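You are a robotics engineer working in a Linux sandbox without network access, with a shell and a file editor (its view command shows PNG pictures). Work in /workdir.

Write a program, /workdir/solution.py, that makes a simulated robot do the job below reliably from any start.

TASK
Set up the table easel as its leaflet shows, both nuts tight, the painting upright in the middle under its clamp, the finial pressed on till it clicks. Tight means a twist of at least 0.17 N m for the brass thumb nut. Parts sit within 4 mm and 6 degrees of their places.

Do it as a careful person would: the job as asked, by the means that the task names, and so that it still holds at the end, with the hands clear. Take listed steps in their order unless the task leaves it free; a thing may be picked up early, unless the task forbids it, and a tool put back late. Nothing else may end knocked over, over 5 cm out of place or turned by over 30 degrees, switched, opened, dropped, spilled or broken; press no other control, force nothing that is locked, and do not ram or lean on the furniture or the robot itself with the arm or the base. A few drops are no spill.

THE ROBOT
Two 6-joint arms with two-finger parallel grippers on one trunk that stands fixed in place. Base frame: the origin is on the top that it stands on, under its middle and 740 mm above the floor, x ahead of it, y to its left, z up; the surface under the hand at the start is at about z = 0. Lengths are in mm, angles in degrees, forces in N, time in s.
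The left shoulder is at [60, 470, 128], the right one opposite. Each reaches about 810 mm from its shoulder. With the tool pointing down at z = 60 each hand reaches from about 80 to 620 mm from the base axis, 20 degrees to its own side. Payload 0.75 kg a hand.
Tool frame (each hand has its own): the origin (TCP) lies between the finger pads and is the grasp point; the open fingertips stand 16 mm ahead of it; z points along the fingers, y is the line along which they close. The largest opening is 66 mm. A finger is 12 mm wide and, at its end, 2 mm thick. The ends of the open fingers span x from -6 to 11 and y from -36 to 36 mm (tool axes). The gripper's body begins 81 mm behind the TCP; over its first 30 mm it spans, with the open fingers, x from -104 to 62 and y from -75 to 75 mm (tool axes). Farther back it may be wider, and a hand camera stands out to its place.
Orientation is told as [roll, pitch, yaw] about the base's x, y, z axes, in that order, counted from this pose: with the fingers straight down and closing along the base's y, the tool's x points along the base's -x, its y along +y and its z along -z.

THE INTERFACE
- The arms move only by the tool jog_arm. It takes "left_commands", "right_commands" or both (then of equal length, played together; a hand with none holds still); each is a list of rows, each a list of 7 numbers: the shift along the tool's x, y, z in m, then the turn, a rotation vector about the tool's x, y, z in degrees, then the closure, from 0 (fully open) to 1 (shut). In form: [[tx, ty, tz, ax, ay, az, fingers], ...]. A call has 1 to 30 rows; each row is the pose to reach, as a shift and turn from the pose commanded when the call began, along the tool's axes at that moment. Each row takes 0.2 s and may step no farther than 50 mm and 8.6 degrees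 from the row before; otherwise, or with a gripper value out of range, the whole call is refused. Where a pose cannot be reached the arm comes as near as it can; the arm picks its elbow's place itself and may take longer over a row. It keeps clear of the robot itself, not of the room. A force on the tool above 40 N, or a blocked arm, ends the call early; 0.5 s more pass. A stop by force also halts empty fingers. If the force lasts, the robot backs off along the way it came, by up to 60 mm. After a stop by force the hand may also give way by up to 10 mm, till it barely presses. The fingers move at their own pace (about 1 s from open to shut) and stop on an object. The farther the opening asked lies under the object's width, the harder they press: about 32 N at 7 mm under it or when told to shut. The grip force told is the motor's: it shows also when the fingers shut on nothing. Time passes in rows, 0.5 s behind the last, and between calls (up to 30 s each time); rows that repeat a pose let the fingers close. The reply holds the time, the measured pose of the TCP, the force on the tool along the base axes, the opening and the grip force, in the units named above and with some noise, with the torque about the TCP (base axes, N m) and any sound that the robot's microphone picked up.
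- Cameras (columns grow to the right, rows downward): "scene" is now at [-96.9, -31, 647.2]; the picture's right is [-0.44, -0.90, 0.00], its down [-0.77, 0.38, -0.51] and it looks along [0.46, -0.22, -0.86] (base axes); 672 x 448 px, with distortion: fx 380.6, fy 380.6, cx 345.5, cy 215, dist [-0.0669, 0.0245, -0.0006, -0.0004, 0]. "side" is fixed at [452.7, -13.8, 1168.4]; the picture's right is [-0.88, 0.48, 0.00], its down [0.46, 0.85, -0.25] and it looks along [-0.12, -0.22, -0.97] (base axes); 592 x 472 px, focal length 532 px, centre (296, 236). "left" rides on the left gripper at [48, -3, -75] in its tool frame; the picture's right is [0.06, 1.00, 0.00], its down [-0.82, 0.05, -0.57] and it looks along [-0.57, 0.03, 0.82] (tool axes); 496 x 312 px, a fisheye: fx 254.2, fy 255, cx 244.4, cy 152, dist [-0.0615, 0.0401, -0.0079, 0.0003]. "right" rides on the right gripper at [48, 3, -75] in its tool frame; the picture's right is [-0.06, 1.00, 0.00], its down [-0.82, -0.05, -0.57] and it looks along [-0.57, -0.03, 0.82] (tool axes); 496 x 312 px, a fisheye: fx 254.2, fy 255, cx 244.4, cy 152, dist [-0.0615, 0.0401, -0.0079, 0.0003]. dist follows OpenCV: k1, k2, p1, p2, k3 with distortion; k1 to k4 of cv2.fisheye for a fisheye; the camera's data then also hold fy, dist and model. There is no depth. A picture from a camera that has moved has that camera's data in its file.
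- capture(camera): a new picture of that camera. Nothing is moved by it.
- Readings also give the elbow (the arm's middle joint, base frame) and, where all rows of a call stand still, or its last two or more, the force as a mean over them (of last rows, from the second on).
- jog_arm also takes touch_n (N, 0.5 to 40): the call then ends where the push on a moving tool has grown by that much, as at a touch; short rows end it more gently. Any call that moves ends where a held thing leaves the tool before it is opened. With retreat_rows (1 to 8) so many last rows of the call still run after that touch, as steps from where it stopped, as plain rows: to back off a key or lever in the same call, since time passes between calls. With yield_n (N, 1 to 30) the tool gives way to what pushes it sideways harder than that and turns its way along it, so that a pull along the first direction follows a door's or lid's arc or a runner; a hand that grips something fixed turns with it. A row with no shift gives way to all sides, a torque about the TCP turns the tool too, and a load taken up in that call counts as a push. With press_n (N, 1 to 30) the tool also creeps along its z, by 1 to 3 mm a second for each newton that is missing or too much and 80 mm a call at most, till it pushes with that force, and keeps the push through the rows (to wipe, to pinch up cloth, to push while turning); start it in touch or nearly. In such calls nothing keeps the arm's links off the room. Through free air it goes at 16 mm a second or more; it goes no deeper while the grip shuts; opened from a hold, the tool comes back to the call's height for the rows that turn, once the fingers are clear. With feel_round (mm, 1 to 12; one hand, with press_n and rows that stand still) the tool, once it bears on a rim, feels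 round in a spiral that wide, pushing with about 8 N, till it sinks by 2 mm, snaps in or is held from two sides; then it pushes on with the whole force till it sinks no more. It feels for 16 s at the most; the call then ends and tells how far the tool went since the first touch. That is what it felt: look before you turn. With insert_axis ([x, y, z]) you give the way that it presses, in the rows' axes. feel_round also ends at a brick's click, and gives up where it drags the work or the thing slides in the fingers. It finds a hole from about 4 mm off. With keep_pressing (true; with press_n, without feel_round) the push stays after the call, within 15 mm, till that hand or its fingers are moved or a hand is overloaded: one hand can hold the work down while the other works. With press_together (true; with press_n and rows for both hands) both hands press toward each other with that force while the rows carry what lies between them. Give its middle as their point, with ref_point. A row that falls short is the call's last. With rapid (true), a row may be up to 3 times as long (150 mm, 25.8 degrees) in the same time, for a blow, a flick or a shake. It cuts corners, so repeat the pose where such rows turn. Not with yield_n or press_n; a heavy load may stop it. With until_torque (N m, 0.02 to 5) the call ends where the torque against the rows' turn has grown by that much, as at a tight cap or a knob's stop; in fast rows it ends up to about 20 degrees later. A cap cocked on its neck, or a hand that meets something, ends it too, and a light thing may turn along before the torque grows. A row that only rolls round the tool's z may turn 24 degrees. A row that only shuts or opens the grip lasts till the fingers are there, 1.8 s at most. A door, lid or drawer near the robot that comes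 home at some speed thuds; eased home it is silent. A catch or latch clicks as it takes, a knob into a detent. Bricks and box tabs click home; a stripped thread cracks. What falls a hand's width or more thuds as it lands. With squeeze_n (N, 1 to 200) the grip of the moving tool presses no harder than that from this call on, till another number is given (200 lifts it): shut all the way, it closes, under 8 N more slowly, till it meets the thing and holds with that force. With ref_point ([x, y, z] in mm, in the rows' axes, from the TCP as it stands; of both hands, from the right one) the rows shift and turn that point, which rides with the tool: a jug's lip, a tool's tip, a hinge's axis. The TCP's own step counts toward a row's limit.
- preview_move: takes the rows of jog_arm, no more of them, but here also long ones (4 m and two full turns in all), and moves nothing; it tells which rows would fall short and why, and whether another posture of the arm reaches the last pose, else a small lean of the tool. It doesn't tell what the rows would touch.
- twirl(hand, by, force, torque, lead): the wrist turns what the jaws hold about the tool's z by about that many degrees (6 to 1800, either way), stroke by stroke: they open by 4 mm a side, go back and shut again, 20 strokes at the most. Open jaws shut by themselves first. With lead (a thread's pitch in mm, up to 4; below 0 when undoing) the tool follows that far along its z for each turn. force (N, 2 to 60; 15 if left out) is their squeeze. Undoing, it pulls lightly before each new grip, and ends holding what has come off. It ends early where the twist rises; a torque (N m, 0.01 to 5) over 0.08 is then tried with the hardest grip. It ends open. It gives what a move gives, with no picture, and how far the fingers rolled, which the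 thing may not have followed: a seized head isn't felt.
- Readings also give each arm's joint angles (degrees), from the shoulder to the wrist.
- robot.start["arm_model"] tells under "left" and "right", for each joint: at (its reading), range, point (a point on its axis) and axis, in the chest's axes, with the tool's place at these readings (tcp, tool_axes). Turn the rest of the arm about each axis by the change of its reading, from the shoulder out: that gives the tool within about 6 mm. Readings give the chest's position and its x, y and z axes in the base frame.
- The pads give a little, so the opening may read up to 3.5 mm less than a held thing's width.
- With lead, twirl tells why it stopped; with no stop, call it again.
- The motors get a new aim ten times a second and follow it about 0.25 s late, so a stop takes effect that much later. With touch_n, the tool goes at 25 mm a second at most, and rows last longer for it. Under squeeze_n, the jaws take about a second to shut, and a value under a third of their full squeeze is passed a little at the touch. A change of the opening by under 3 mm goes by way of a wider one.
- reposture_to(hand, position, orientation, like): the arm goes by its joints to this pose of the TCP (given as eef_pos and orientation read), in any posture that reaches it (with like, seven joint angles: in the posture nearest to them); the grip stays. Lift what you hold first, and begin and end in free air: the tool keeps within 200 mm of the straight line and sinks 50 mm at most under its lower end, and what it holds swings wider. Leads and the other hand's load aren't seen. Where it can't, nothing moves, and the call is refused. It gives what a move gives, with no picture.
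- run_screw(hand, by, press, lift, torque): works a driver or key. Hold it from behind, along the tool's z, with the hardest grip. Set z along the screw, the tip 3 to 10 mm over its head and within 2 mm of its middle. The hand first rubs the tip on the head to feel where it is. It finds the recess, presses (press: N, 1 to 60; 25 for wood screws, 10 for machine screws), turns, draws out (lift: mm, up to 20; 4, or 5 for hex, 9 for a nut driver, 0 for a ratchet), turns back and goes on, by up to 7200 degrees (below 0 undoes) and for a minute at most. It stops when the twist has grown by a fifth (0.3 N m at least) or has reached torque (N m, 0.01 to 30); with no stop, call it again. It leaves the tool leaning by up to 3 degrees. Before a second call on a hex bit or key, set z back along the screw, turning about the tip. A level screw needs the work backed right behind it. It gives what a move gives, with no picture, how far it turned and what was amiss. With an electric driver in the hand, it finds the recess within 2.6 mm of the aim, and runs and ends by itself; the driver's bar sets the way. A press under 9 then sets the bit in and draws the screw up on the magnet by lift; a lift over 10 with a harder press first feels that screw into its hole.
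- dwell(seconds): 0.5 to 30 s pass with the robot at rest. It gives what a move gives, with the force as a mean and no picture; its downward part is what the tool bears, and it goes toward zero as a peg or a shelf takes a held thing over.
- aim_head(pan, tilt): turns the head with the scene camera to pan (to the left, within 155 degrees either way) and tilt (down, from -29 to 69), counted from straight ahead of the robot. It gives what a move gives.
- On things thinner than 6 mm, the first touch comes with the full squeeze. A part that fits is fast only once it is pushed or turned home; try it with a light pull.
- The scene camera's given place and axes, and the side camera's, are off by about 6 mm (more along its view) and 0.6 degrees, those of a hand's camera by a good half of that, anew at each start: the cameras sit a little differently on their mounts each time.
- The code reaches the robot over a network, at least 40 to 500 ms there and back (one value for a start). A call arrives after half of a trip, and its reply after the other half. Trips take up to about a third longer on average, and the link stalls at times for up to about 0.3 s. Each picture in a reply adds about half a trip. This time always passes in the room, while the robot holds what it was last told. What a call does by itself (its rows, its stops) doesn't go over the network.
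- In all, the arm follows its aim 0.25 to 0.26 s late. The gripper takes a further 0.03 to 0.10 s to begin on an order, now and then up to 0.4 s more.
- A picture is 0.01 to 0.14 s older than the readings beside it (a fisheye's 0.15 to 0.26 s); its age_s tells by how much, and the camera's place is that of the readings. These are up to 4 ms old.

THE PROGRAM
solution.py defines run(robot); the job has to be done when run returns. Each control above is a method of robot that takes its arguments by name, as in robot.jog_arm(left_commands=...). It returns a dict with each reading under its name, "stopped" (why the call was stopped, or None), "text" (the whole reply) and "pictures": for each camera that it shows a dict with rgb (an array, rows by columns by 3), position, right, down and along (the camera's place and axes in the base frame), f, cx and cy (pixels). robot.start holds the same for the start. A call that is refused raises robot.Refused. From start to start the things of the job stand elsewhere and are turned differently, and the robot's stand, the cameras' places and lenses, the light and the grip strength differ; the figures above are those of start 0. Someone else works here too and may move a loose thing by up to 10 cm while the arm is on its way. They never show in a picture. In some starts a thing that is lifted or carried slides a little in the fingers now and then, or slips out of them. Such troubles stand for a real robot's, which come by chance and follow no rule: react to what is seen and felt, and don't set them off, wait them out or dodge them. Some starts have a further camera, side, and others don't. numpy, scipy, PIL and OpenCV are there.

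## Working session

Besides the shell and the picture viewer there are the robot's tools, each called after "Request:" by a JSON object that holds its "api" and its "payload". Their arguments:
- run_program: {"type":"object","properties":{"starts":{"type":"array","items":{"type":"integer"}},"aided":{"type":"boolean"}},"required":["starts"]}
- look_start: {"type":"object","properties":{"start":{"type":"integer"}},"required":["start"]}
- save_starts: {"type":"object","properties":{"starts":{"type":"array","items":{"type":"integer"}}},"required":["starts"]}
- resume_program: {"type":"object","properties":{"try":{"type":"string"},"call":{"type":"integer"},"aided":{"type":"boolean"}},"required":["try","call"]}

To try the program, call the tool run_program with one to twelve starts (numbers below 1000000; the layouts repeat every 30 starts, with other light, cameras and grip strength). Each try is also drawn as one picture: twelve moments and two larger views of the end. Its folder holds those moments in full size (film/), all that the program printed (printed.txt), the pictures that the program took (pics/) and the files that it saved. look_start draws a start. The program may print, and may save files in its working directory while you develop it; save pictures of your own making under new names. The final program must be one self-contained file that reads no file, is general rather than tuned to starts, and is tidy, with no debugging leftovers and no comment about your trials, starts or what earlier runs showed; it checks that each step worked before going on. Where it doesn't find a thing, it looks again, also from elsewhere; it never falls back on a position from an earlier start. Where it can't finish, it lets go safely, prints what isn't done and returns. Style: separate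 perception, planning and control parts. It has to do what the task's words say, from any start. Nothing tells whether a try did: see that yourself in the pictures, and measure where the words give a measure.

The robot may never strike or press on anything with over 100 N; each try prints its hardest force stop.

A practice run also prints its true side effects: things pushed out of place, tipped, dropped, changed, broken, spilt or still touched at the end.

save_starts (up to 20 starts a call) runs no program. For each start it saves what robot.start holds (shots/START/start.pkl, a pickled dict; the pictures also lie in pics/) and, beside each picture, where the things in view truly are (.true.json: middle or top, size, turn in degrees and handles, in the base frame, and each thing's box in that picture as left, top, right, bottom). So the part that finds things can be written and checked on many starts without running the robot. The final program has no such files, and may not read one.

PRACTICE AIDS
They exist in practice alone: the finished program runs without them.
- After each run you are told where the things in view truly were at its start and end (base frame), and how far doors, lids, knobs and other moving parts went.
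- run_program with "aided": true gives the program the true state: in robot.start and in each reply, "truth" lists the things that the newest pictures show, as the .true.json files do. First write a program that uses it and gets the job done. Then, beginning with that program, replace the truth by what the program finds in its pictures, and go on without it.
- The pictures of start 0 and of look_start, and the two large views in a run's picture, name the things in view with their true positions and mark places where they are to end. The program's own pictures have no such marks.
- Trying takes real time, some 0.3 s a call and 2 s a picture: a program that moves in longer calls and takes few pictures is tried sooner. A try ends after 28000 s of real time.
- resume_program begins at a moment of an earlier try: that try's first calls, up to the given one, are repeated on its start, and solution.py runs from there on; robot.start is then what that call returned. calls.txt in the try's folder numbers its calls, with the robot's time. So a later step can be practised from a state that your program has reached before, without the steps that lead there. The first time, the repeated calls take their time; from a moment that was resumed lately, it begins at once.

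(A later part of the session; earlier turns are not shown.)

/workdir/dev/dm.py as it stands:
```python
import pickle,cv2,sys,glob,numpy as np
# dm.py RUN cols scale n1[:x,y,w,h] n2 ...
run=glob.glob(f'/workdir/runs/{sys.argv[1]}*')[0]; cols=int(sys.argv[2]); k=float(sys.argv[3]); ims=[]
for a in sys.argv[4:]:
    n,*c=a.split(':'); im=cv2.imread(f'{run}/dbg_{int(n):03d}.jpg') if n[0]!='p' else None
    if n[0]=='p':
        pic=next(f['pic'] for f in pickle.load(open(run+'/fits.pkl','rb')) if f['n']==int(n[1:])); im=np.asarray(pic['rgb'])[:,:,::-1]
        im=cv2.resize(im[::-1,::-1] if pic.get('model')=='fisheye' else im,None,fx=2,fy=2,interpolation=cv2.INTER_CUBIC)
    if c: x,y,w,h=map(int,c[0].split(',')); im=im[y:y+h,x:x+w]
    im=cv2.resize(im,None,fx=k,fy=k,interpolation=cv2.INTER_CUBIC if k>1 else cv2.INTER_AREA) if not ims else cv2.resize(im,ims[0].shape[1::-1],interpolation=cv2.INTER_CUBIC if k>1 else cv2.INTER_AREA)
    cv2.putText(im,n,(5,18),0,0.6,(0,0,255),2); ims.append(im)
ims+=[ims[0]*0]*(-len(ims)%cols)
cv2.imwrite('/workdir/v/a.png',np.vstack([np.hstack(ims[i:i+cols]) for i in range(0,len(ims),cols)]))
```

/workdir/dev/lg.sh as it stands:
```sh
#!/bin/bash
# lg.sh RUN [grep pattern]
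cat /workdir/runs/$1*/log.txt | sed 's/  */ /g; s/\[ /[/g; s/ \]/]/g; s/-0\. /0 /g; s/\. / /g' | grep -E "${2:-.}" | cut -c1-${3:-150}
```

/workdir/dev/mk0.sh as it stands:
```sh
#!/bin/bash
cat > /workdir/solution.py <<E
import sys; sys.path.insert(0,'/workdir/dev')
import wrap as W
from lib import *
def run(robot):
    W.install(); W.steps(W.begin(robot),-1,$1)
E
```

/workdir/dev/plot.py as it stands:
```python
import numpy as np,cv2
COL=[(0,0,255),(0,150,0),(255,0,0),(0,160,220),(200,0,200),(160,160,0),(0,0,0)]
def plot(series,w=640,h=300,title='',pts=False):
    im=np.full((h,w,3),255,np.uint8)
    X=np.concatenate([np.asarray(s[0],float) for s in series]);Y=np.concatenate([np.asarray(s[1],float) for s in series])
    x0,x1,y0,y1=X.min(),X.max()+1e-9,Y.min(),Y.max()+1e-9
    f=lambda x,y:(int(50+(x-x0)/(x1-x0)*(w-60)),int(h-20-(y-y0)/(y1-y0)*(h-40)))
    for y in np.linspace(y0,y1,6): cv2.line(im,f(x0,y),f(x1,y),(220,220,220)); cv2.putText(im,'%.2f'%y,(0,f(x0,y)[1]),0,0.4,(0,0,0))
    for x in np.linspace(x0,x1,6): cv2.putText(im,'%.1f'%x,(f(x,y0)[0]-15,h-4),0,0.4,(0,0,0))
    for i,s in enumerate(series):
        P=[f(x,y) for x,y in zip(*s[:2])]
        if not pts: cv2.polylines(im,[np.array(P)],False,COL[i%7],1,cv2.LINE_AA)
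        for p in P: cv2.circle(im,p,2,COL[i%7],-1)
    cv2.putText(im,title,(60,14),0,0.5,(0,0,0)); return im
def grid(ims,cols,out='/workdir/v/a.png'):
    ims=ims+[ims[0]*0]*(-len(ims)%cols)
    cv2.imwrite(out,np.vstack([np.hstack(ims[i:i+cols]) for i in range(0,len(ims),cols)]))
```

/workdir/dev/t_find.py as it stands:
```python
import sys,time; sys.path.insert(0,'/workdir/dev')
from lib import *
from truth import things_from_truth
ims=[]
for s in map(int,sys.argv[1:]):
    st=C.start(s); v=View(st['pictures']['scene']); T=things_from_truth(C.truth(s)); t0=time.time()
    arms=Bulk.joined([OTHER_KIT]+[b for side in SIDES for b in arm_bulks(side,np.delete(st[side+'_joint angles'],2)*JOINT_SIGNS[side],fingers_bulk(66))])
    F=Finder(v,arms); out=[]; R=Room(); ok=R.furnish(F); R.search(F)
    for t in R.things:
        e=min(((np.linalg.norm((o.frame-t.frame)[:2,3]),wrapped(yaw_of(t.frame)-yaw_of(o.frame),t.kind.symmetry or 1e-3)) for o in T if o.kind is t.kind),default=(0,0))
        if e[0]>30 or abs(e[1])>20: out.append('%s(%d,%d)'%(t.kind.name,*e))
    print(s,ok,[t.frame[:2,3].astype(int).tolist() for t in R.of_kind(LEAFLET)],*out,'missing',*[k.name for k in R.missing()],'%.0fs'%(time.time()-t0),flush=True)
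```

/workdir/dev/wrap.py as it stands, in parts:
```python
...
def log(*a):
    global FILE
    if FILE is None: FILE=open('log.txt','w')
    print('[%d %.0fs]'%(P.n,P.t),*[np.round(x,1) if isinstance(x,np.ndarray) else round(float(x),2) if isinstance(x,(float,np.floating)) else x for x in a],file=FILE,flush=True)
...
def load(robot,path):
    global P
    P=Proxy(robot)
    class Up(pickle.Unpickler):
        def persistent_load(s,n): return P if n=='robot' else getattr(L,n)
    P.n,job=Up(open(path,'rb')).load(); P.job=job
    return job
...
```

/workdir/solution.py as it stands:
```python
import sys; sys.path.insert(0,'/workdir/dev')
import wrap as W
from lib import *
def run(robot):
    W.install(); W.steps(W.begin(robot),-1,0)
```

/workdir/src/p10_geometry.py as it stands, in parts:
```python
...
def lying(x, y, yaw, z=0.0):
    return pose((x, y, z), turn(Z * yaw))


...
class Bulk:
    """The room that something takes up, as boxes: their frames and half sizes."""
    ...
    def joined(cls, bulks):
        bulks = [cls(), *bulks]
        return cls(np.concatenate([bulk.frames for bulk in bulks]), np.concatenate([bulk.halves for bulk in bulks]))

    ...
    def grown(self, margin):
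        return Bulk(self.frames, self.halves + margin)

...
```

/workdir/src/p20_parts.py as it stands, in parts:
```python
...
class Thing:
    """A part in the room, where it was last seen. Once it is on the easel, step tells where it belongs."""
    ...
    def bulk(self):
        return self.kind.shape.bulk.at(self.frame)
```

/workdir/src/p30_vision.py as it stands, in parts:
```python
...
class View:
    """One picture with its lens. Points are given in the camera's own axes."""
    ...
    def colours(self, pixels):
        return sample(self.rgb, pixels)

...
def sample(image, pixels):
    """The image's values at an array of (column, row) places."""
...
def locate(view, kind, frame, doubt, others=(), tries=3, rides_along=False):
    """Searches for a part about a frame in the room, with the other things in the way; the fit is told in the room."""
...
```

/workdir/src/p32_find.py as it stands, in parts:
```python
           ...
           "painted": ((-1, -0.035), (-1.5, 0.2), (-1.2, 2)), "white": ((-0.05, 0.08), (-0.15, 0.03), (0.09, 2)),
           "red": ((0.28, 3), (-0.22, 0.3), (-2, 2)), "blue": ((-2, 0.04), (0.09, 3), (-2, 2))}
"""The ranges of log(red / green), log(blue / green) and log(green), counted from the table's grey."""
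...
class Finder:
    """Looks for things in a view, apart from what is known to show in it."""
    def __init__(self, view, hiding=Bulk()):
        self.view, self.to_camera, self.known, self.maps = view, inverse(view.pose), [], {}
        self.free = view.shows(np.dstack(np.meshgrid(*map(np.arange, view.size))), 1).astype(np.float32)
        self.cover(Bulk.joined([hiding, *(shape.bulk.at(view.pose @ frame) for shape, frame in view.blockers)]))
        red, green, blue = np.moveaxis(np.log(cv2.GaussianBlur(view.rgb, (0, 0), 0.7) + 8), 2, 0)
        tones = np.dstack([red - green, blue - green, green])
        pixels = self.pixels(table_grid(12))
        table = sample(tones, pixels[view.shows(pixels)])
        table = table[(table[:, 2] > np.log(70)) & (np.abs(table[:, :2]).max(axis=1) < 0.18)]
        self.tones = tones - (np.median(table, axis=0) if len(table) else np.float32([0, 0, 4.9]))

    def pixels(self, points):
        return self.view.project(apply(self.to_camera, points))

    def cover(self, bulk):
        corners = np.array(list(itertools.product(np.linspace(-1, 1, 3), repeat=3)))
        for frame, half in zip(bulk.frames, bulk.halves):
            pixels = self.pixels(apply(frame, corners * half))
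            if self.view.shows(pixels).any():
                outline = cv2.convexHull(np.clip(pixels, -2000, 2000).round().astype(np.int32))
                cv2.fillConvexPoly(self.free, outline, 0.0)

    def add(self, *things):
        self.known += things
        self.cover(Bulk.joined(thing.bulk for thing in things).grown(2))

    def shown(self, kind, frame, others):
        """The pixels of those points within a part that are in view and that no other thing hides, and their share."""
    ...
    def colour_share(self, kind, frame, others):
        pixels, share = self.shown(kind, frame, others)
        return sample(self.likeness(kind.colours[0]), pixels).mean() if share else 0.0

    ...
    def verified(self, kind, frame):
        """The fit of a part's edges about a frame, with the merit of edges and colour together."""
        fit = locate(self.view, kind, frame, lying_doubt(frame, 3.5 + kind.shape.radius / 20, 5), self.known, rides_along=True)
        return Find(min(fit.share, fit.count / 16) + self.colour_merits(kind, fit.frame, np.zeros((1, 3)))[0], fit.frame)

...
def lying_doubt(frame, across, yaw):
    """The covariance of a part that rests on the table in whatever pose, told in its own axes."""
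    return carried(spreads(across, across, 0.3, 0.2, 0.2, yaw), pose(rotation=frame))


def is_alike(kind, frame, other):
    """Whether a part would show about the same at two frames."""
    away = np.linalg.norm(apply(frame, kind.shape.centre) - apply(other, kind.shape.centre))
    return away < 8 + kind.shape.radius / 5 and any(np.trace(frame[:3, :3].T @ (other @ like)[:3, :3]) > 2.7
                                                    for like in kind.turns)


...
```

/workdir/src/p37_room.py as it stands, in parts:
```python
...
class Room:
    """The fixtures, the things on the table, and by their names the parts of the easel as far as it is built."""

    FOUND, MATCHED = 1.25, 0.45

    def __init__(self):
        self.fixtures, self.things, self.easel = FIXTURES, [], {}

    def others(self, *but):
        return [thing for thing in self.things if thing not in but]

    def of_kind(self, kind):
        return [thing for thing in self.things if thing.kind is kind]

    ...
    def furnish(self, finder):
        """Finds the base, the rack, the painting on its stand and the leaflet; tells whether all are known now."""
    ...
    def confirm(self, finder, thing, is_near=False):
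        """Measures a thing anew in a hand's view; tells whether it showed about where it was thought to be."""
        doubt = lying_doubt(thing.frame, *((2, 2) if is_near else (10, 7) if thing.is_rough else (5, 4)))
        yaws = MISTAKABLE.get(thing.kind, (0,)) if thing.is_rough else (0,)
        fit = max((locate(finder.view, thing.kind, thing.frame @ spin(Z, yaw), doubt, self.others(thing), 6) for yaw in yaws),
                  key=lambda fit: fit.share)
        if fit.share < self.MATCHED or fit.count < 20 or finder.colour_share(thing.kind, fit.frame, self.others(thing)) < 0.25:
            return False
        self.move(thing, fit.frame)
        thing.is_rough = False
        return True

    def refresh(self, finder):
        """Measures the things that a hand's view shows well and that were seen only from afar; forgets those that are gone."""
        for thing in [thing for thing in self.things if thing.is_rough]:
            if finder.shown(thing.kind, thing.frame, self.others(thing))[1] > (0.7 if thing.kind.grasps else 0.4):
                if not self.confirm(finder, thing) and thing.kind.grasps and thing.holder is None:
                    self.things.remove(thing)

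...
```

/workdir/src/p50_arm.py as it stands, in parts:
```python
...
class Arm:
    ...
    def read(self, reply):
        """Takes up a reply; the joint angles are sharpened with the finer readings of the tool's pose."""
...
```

Request:
{"api": "run_program", "payload": {"starts": [3,21,27]}}

```text
start 3: the program ran to its end; ended at 86 s after 30 calls; force stops 0; side effects: none; picture: runs/034_start3/film.png
truly, at the start (base frame, mm): easel base middle [321.0, -217.0, 28.0], turned -80.0 degrees; easel post middle [300.0, -411.0, 84.0], turned -88.0 degrees; square collar middle [342.0, -40.0, 11.0], turned -98.0 degrees; easel post middle [355.0, -409.0, 84.0], turned -88.0 degrees; square collar middle [411.0, -38.0, 11.0], turned -66.0 degrees; canvas ledge middle [155.0, 23.0, 8.0], turned -56.0 degrees; head rail middle [276.0, 12.0, 7.0], turned -109.0 degrees; easel mast middle [410.0, -407.0, 106.0], turned -88.0 degrees; tulip painting middle [492.0, -15.0, 83.0], turned -105.0 degrees; canvas clamp middle [387.0, 66.0, 10.0], turned -91.0 degrees; water dipper middle [433.0, -531.0, 19.0], turned -87.0 degrees; short round brush middle [205.0, -414.0, 70.0], turned -88.0 degrees; short round brush middle [250.0, -412.0, 70.0], turned -88.0 degrees; brass thumb nut middle [188.0, -509.0, 7.0], turned 6.0 degrees; brass thumb nut middle [285.0, -499.0, 7.0], turned -9.0 degrees; wooden finial middle [346.0, -484.0, 11.0], turned -14.0 degrees
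truly, at the end (base frame, mm): easel base middle [321.0, -217.0, 28.0], turned -80.0 degrees; easel post middle [300.0, -411.0, 84.0], turned -88.0 degrees; square collar middle [342.0, -40.0, 11.0], turned -98.0 degrees; easel post middle [355.0, -409.0, 84.0], turned -88.0 degrees; square collar middle [411.0, -38.0, 11.0], turned -66.0 degrees; canvas ledge middle [155.0, 23.0, 8.0], turned -56.0 degrees; head rail middle [276.0, 12.0, 7.0], turned -109.0 degrees; easel mast middle [410.0, -407.0, 106.0], turned -88.0 degrees; tulip painting middle [492.0, -15.0, 83.0], turned -105.0 degrees; canvas clamp middle [387.0, 66.0, 10.0], turned -91.0 degrees; water dipper middle [433.0, -531.0, 19.0], turned -87.0 degrees; short round brush middle [205.0, -414.0, 70.0], turned -88.0 degrees; short round brush middle [250.0, -412.0, 70.0], turned -88.0 degrees; brass thumb nut middle [188.0, -509.0, 7.0], turned 6.0 degrees; brass thumb nut middle [285.0, -499.0, 7.0], turned -9.0 degrees; wooden finial middle [346.0, -484.0, 11.0], turned -14.0 degrees
cpu 32

start 21: the program ran to its end; ended at 91 s after 30 calls; force stops 0; side effects: none; picture: runs/034_start21/film.png
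truly, at the start (base frame, mm): easel base middle [257.0, -223.0, 28.0], turned -97.0 degrees; easel post middle [325.0, -396.0, 84.0], turned -89.0 degrees; square collar middle [374.0, -59.0, 11.0], turned -99.0 degrees; easel post middle [380.0, -395.0, 84.0], turned -89.0 degrees; square collar middle [327.0, 13.0, 11.0], turned -105.0 degrees; canvas ledge middle [188.0, 31.0, 8.0], turned -79.0 degrees; head rail middle [270.0, 33.0, 7.0], turned -95.0 degrees; easel mast middle [435.0, -395.0, 106.0], turned -89.0 degrees; tulip painting middle [473.0, 25.0, 83.0], turned -101.0 degrees; canvas clamp middle [345.0, 107.0, 10.0], turned -114.0 degrees; water dipper middle [411.0, -499.0, 19.0], turned -71.0 degrees; short round brush middle [230.0, -397.0, 70.0], turned -89.0 degrees; short round brush middle [275.0, -396.0, 70.0], turned -89.0 degrees; brass thumb nut middle [196.0, -483.0, 7.0], turned 35.0 degrees; brass thumb nut middle [277.0, -481.0, 7.0], turned 17.0 degrees; wooden finial middle [334.0, -495.0, 11.0], turned -28.0 degrees
truly, at the end (base frame, mm): easel base middle [257.0, -223.0, 28.0], turned -97.0 degrees; easel post middle [325.0, -396.0, 84.0], turned -89.0 degrees; square collar middle [374.0, -59.0, 11.0], turned -99.0 degrees; easel post middle [380.0, -395.0, 84.0], turned -89.0 degrees; square collar middle [327.0, 13.0, 11.0], turned -105.0 degrees; canvas ledge middle [188.0, 31.0, 8.0], turned -79.0 degrees; head rail middle [270.0, 33.0, 7.0], turned -95.0 degrees; easel mast middle [435.0, -395.0, 106.0], turned -89.0 degrees; tulip painting middle [473.0, 25.0, 83.0], turned -101.0 degrees; canvas clamp middle [345.0, 107.0, 10.0], turned -114.0 degrees; water dipper middle [411.0, -499.0, 19.0], turned -71.0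 degrees; short round brush middle [230.0, -397.0, 70.0], turned -89.0 degrees; short round brush middle [275.0, -396.0, 70.0], turned -89.0 degrees; brass thumb nut middle [196.0, -483.0, 7.0], turned 35.0 degrees; brass thumb nut middle [277.0, -481.0, 7.0], turned 17.0 degrees; wooden finial middle [334.0, -495.0, 11.0], turned -28.0 degrees
cpu 33

start 27: the program ran to its end; ended at 94 s after 30 calls; force stops 0; side effects: none; picture: runs/034_start27/film.png
truly, at the start (base frame, mm): easel base middle [261.0, -221.0, 28.0], turned -73.0 degrees; easel post middle [312.0, -411.0, 84.0], turned -86.0 degrees; square collar middle [415.0, -77.0, 11.0], turned -105.0 degrees; easel post middle [367.0, -408.0, 84.0], turned -86.0 degrees; square collar middle [400.0, 16.0, 11.0], turned -84.0 degrees; canvas ledge middle [221.0, 32.0, 8.0], turned -115.0 degrees; head rail middle [321.0, 2.0, 7.0], turned -92.0 degrees; easel mast middle [422.0, -404.0, 106.0], turned -86.0 degrees; tulip painting middle [497.0, -21.0, 83.0], turned -65.0 degrees; canvas clamp middle [379.0, 95.0, 10.0], turned -95.0 degrees; water dipper middle [413.0, -503.0, 19.0], turned -84.0 degrees; short round brush middle [217.0, -418.0, 70.0], turned -86.0 degrees; short round brush middle [262.0, -415.0, 70.0], turned -86.0 degrees; brass thumb nut middle [201.0, -526.0, 7.0], turned -3.0 degrees; brass thumb nut middle [303.0, -503.0, 7.0], turned -8.0 degrees; wooden finial middle [360.0, -527.0, 11.0], turned 23.0 degrees
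truly, at the end (base frame, mm): easel base middle [261.0, -221.0, 28.0], turned -73.0 degrees; easel post middle [312.0, -411.0, 84.0], turned -86.0 degrees; square collar middle [415.0, -77.0, 11.0], turned -105.0 degrees; easel post middle [367.0, -408.0, 84.0], turned -86.0 degrees; square collar middle [400.0, 16.0, 11.0], turned -84.0 degrees; canvas ledge middle [221.0, 32.0, 8.0], turned -115.0 degrees; head rail middle [321.0, 2.0, 7.0], turned -92.0 degrees; easel mast middle [422.0, -404.0, 106.0], turned -86.0 degrees; tulip painting middle [497.0, -21.0, 83.0], turned -65.0 degrees; canvas clamp middle [379.0, 95.0, 10.0], turned -95.0 degrees; water dipper middle [413.0, -503.0, 19.0], turned -84.0 degrees; short round brush middle [217.0, -418.0, 70.0], turned -86.0 degrees; short round brush middle [262.0, -415.0, 70.0], turned -86.0 degrees; brass thumb nut middle [201.0, -526.0, 7.0], turned -3.0 degrees; brass thumb nut middle [303.0, -503.0, 7.0], turned -8.0 degrees; wooden finial middle [360.0, -527.0, 11.0], turned 23.0 degrees
cpu 35
```

```bash
cd /workdir; dev/lg.sh 034_start3 'find|confirm|missing|Trace|Error|Setb' 90 | sed 's/up \[.*//' | tr '\n' ';'; echo; for s in 21 27; do dev/lg.sh 034_start$s 'False|missing|Trace|Error|Setb' 90;  dev/lg.sh 034_start$s 'confirm' 90 | awk '{printf "%s %s %s; ", $4,$6,$7}'; echo; done; ls runs/034_start3/dbg*; python3 - <<'EOF'
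import glob,subprocess
n=[f[-7:-4] for f in sorted(glob.glob('/workdir/runs/034_start3/dbg*'))]
subprocess.run(['python3','dev/dm.py','034_start3','2','0.66',*n[-4:],n[0],n[1]])
EOF
```

```text
[6 8s] find base 1.79 [332 -210 0.] -80 ;[6 8s] find full rack 1.56 [321 -405 0.] -88 ;[6 8s] find full stand 1.34 [505 -6 0.] -105 ;[6 8s] find leaflet 1.29 [508 -308 0.] -90 ;[6 8s] find ledge 1.82 [164 32 0.] -56 ;[6 8s] find dipper 1.66 [448 -529 -0.] 0 ;[6 8s] find head rail 1.86 [286 21 -0.] 71 ;[6 8s] find clamp 1.83 [399 76 0.] -90 ;[6 8s] find collar 1.77 [423 -30 -0.] 28 ;[6 8s] find collar 1.76 [353 -32 -0.] -4 ;[6 8s] find finial 1.36 [361 -478 -0.] 0 ;[6 8s] find nut 1.84 [198 -504 0.] 0 ;[6 8s] find nut 1.53 [295 -494 0.] 0 ;[20 59s] confirm rack True colour 0.84 [314 -415.] -89;[20 59s] confirm blue brush False colour 0.00 [254 -416.] -89;[20 59s] confirm post True colour 0.57 [305 -416.] -90;[20 59s] confirm post True colour 0.75 [360 -414.] -89;[20 59s] confirm mast True colour 1.00 [414 -413.] -87;[20 59s] confirm collar True colour 0.90 [350 -46.] -8;[20 59s] confirm finial False colour 0.55 [358 -489.] 0;[20 59s] confirm nut True colour 0.96 [191 -512.] 0;[20 59s] confirm nut True colour 0.98 [289 -504.] 0;[20 59s] find finial 1.43 [348 -489 -0.] 0 ;[22 67s] confirm ledge True colour 0.99 [164 21.] -57;[22 67s] confirm head rail True colour 0.98 [286 8.] 71;[22 67s] confirm clamp True colour 0.97 [397 62.] -92;[22 67s] confirm collar True colour 0.89 [420 -43.] 24;[24 75s] confirm dipper True colour 0.99 [436 -537.] 0;[26 78s] confirm red brush True colour 0.45 [209 -417.] -89;[26 78s] confirm blue brush True colour 0.30 [254 -416.] -89;[26 78s] confirm finial True colour 0.94 [350 -488.] 0;[28 83s] confirm painting True colour 0.84 [501 -20.] -105;[30 86s] missing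 [] rough ['stand', 'leaflet'];
[20 58s] confirm finial False colour 0.34 [344 -513.] 0
[20 58s] confirm nut False colour 0.33 [205 -501.] 0
[24 74s] confirm blue brush False colour 0.00 [288 -408.] -91
[30 90s] missing [] rough ['stand', 'leaflet']
rack colour 0.70; post colour 1.00; post colour 0.85; dipper colour 0.82; finial colour 0.34; nut colour 0.98; nut colour 0.33; head True colour; clamp colour 0.73; collar colour 1.00; collar colour 0.87; blue False colour; finial colour 1.00; nut colour 1.00; ledge colour 0.86; painting colour 0.87; mast colour 0.42; 
[20 60s] confirm clamp False colour 0.05 [374 84.] -94
[22 70s] confirm blue brush False colour 0.00 [259 -419.] -87
[30 94s] missing [] rough ['stand', 'leaflet', 'clamp']
ledge colour 0.53; clamp colour 0.05; collar colour 0.90; collar colour 0.85; rack colour 0.67; red True colour; blue False colour; post colour 0.50; post colour 0.73; mast colour 1.00; finial colour 0.99; nut colour 0.97; nut colour 0.97; head True colour; dipper colour 1.00; 
runs/034_start3/dbg_006.jpg
runs/034_start3/dbg_008.jpg
runs/034_start3/dbg_010.jpg
runs/034_start3/dbg_012.jpg
runs/034_start3/dbg_014.jpg
runs/034_start3/dbg_016.jpg
runs/034_start3/dbg_018.jpg
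runs/034_start3/dbg_020.jpg
runs/034_start3/dbg_022.jpg
runs/034_start3/dbg_024.jpg
runs/034_start3/dbg_026.jpg
runs/034_start3/dbg_028.jpg
```

View /workdir/v/a.png

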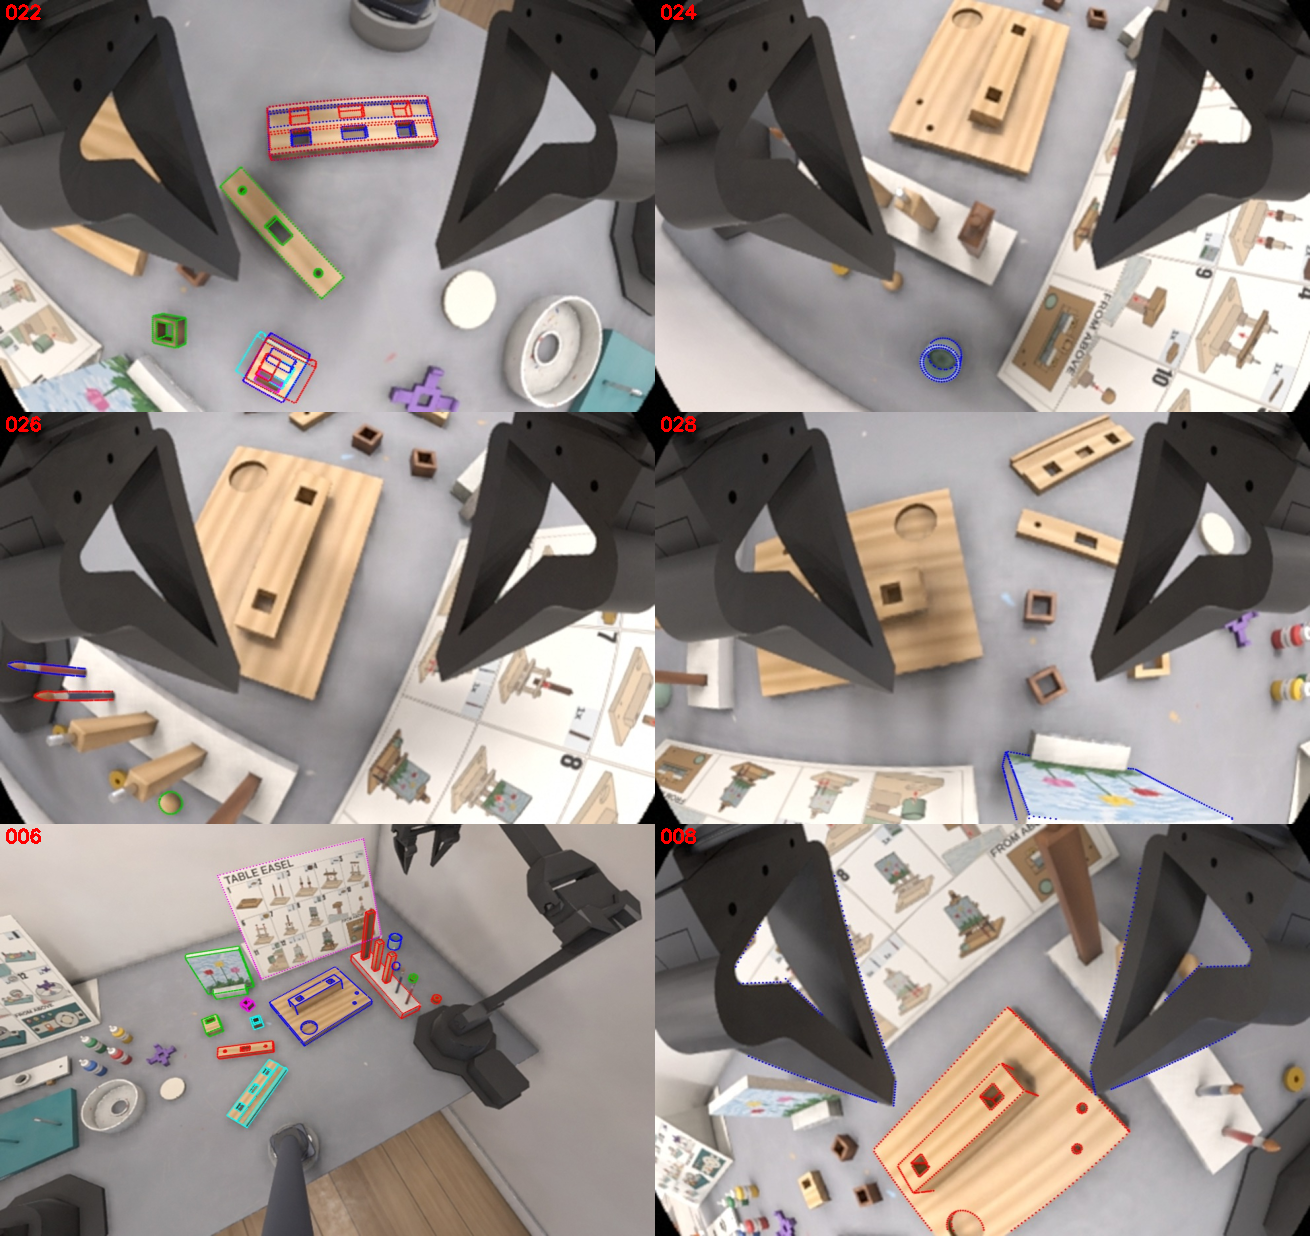

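```bash
cd /workdir; dev/lg.sh 034_start3 '^\[20' 90 | grep -B1 'finial'; dev/lg.sh 034_start21 '^\[20' 90 | grep -B1 -E 'False|find'; dev/lg.sh 034_start27 '^\[2[0-9]' 90 | grep -E 'clamp'; python3 dev/dm.py 034_start27 1 0.7 20; cp v/a.png v/b.png;  python3 dev/dm.py 034_start21 1 0.7 20; python3 -c "
import cv2,numpy as np; cv2.imwrite('v/a.png',np.hstack([cv2.imread('v/a.png'),cv2.imread('v/b.png')]))"
```

```text
[20 59s] confirm collar True colour 0.90 [350 -46.] -8
[20 59s] fit finial 0.51/19 [-9.1 0 0 0 0 -0.]
[20 59s] confirm finial False colour 0.55 [358 -489.] 0
--
[20 59s] confirm nut True colour 0.98 [289 -504.] 0
[20 59s] find finial 1.43 [348 -489 -0.] 0 up [0 0 1.]
[20 58s] fit finial 0.41/15 [-7.6 7.6 0 0 0 -0.]
[20 58s] confirm finial False colour 0.34 [344 -513.] 0
--
[20 58s] fit nut 0.57/16 [-8.1 9.5 0 0 0 -0.]
[20 58s] confirm nut False colour 0.33 [205 -501.] 0
[20 58s] find finial 1.37 [331 -508 0.] 0 up [0 0 1.]
[20 58s] find nut 1.35 [197 -492 -0.] 0 up [0 0 1.]
[20 60s] fit clamp 0.86/172 [-6.2 8.9 0 0 0 -2.1]
[20 60s] fit clamp 0.41/85 [4.3 11.5 0.1 0 0 -2.]
[20 60s] fit clamp 0.77/157 [6.2 -8.8 0.1 0 0 -1.8]
[20 60s] fit clamp 0.43/88 [-7.8 -11 0 0 0 -0.1]
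[20 60s] confirm clamp False colour 0.05 [374 84.] -94
[20 60s] find clamp 0.57 [330 5 0.] 177 up [0 0 1.]
[22 70s] find clamp 1.19 [497 -488 -0.] -12 up [0 0 1.]
[28 87s] find clamp 1.29 [501 -490 -0.] -20 up [0 0 1.]
```

View /workdir/v/a.png

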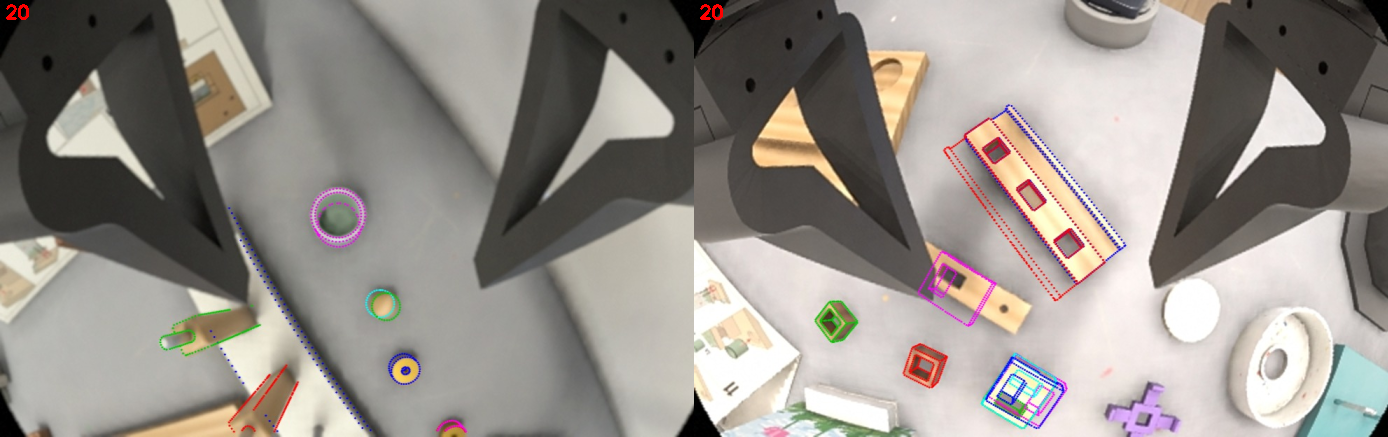

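```bash
cd /workdir; cat > dev/lk.py <<'EOF'
import sys; sys.path.insert(0,'/workdir/dev')
from lib import *
import glob, lib as L
def looks(run):
    out=[]
    for d in sorted(glob.glob(f'/workdir/runs/{run}*')):
        for x in pickle.load(open(d+'/looks.pkl','rb')):
            x['view']=View(x['pic'],x['pose'],x['doubt'],[(FINGERS[i],f) for i,f in x['blockers']]); x['run']=d.split('/')[-1]
            x['T']=[Thing(getattr(L,k),f) for k,f,r in x['things']]; x['hide']=Bulk(*x['hiding']); out.append(x)
    return out
EOF
python3 - <<'EOF'
import sys; sys.path.insert(0,'/workdir/dev')
from lk import *
X_=looks('034_start27'); x=[x for x in X_ if x['n']==20][0]; F=Finder(x['view'])
for k,fr in ((CLAMP,lying(383,92,-96)),(LEDGE,[t for t in X_[-1]['T'] if t.kind is LEDGE][0].frame)):
    px,_=F.shown(k,fr,[]); print(np.percentile(x['view'].colours(px),(10,50,90),axis=0).round().tolist(),np.percentile(sample(F.tones,px),(10,50,90),axis=0).round(2).tolist())
print([t.frame[:2,3] for t in X_[-1]['T'] if t.kind is LEAFLET])
EOF
dev/lg.sh 034_start27 'leaflet'; python3 dev/dm.py 034_start27 2 0.55 6 22
```

```text
[[151.0, 120.0, 85.0], [254.0, 252.0, 189.0], [255.0, 255.0, 215.0]] [[-0.04, -0.31, -0.38], [-0.03, -0.21, 0.22], [0.14, -0.15, 0.23]]
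[[215.0, 174.0, 120.0], [254.0, 218.0, 164.0], [255.0, 249.0, 194.0]] [[-0.01, -0.33, -0.15], [0.1, -0.26, 0.08], [0.19, -0.22, 0.2]]
[array([ 463.582, -270.671])]
[6 9s] find leaflet 1.2 [471 -268 0.] -89 up [0 0 1.]
[30 94s] missing [] rough ['stand', 'leaflet', 'clamp']
```

View /workdir/v/a.png

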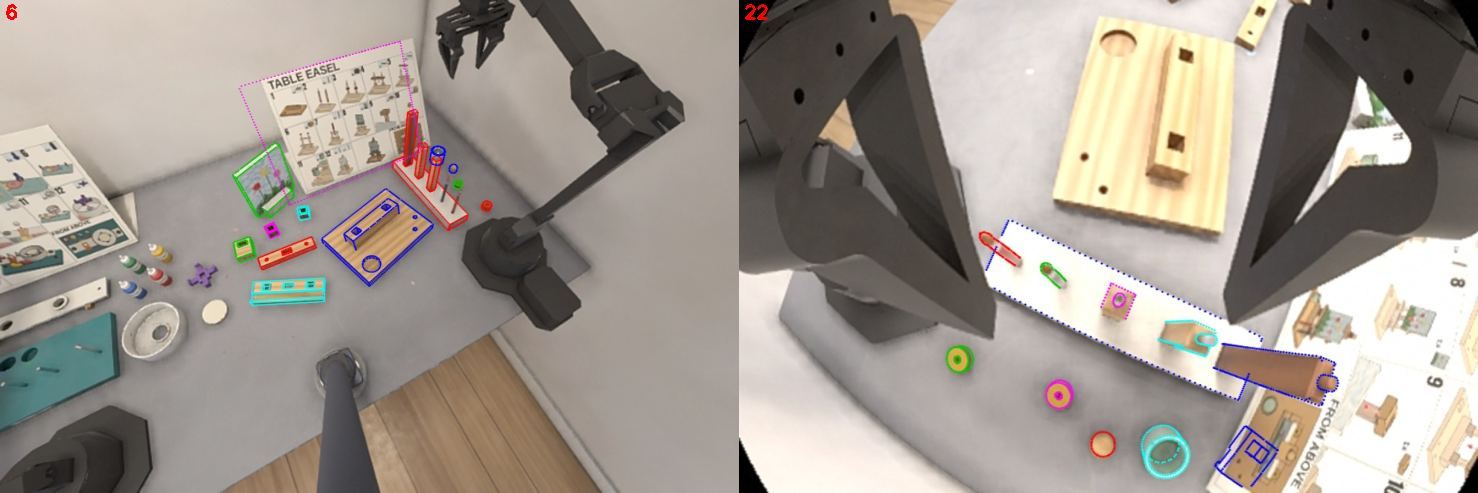

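```bash
cd /workdir; python3 - <<'EOF'
p='/workdir/src/p32_find.py'; s=open(p).read()
s=s.replace('''"blue": ((-2, 0.04), (0.09, 3), (-2, 2))''','''"blue": ((-2, 0.1), (-0.05, 3), (-2.5, -0.12))''')
s=s.replace('''np.float32([0, 0, 4.9]))
''','''np.float32([0, 0, 4.9]))
        burnt = self.tones[red > np.log(250)]
        self.tones[red > np.log(250), 0] = np.maximum(burnt[:, 0], np.minimum(-0.8 * burnt[:, 1], 0.2))
''')
s=s.replace('''        fit = locate(self.view, kind, frame, lying_doubt(frame, 3.5 + kind.shape.radius / 20, 5), self.known, rides_along=True)
''','''        doubt = lying_doubt(frame, 3 + kind.shape.radius / 15, 5)
        fit = locate(self.view, kind, frame, doubt, self.known, 3 + int(kind.shape.radius / 40), rides_along=True)
''')
s=s.replace("away < 8 + kind.shape.radius / 5","away < 8 + kind.shape.radius / 10")
s=s.replace("        self.cover(Bulk.joined(thing.bulk for thing in things).grown(2))","        self.cover(Bulk.joined(thing.bulk.grown(12 if thing.kind is LEAFLET else 2) for thing in things))")
open(p,'w').write(s)
p='/workdir/src/p37_room.py'; s=open(p).read()
s=s.replace('''        if fit.share < self.MATCHED or fit.count < 20 or finder.colour_share(thing.kind, fit.frame, self.others(thing)) < 0.25:
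''','''        colour = finder.colour_share(thing.kind, fit.frame, self.others(thing))
        if fit.count < 12 or colour < 0.2 or fit.share < 0.6 - 0.3 * colour:
''').replace("FOUND, MATCHED = 1.25, 0.45","FOUND = 1.25").replace("(0.7 if thing.kind.grasps else 0.4)","(0.8 if thing.kind.grasps else 0.25)")
open(p,'w').write(s)
EOF
cat > /tmp/t.py <<'EOF'
import sys,time; sys.path.insert(0,'/workdir/dev')
from lk import *
for x in looks('034'):
    if x['n']==6:
        F=Finder(x['view'],x['hide']); R=Room(); t0=time.time(); print(x['run'],R.furnish(F),[t.frame[:2,3].round() for t in R.of_kind(LEAFLET)],time.time()-t0)
EOF
python3 /tmp/t.py;  (python3 dev/t_find.py 21 27 24 13 > /tmp/b.txt; ) & python3 dev/t_find.py 3 12 7 38; wait; cat /tmp/b.txt; dev/mk0.sh 15
```

```text
034_start21 True [array([ 541., -314.])] 9.943140268325806
034_start27 True [array([ 472., -306.])] 10.202689409255981
034_start3 True [array([ 508., -317.])] 10.392445087432861
3 False [] missing 16s
12 False [[533, -361]] missing painting dipper collar finial 16s
7 True [[520, -332]] missing 15s
38 True [[542, -267]] missing dipper 14s
21 True [[560, -326]] missing 16s
27 False [] finial(240,0) missing dipper 16s
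24 True [[480, -223]] missing finial 15s
13 True [[563, -180]] missing 13s
```

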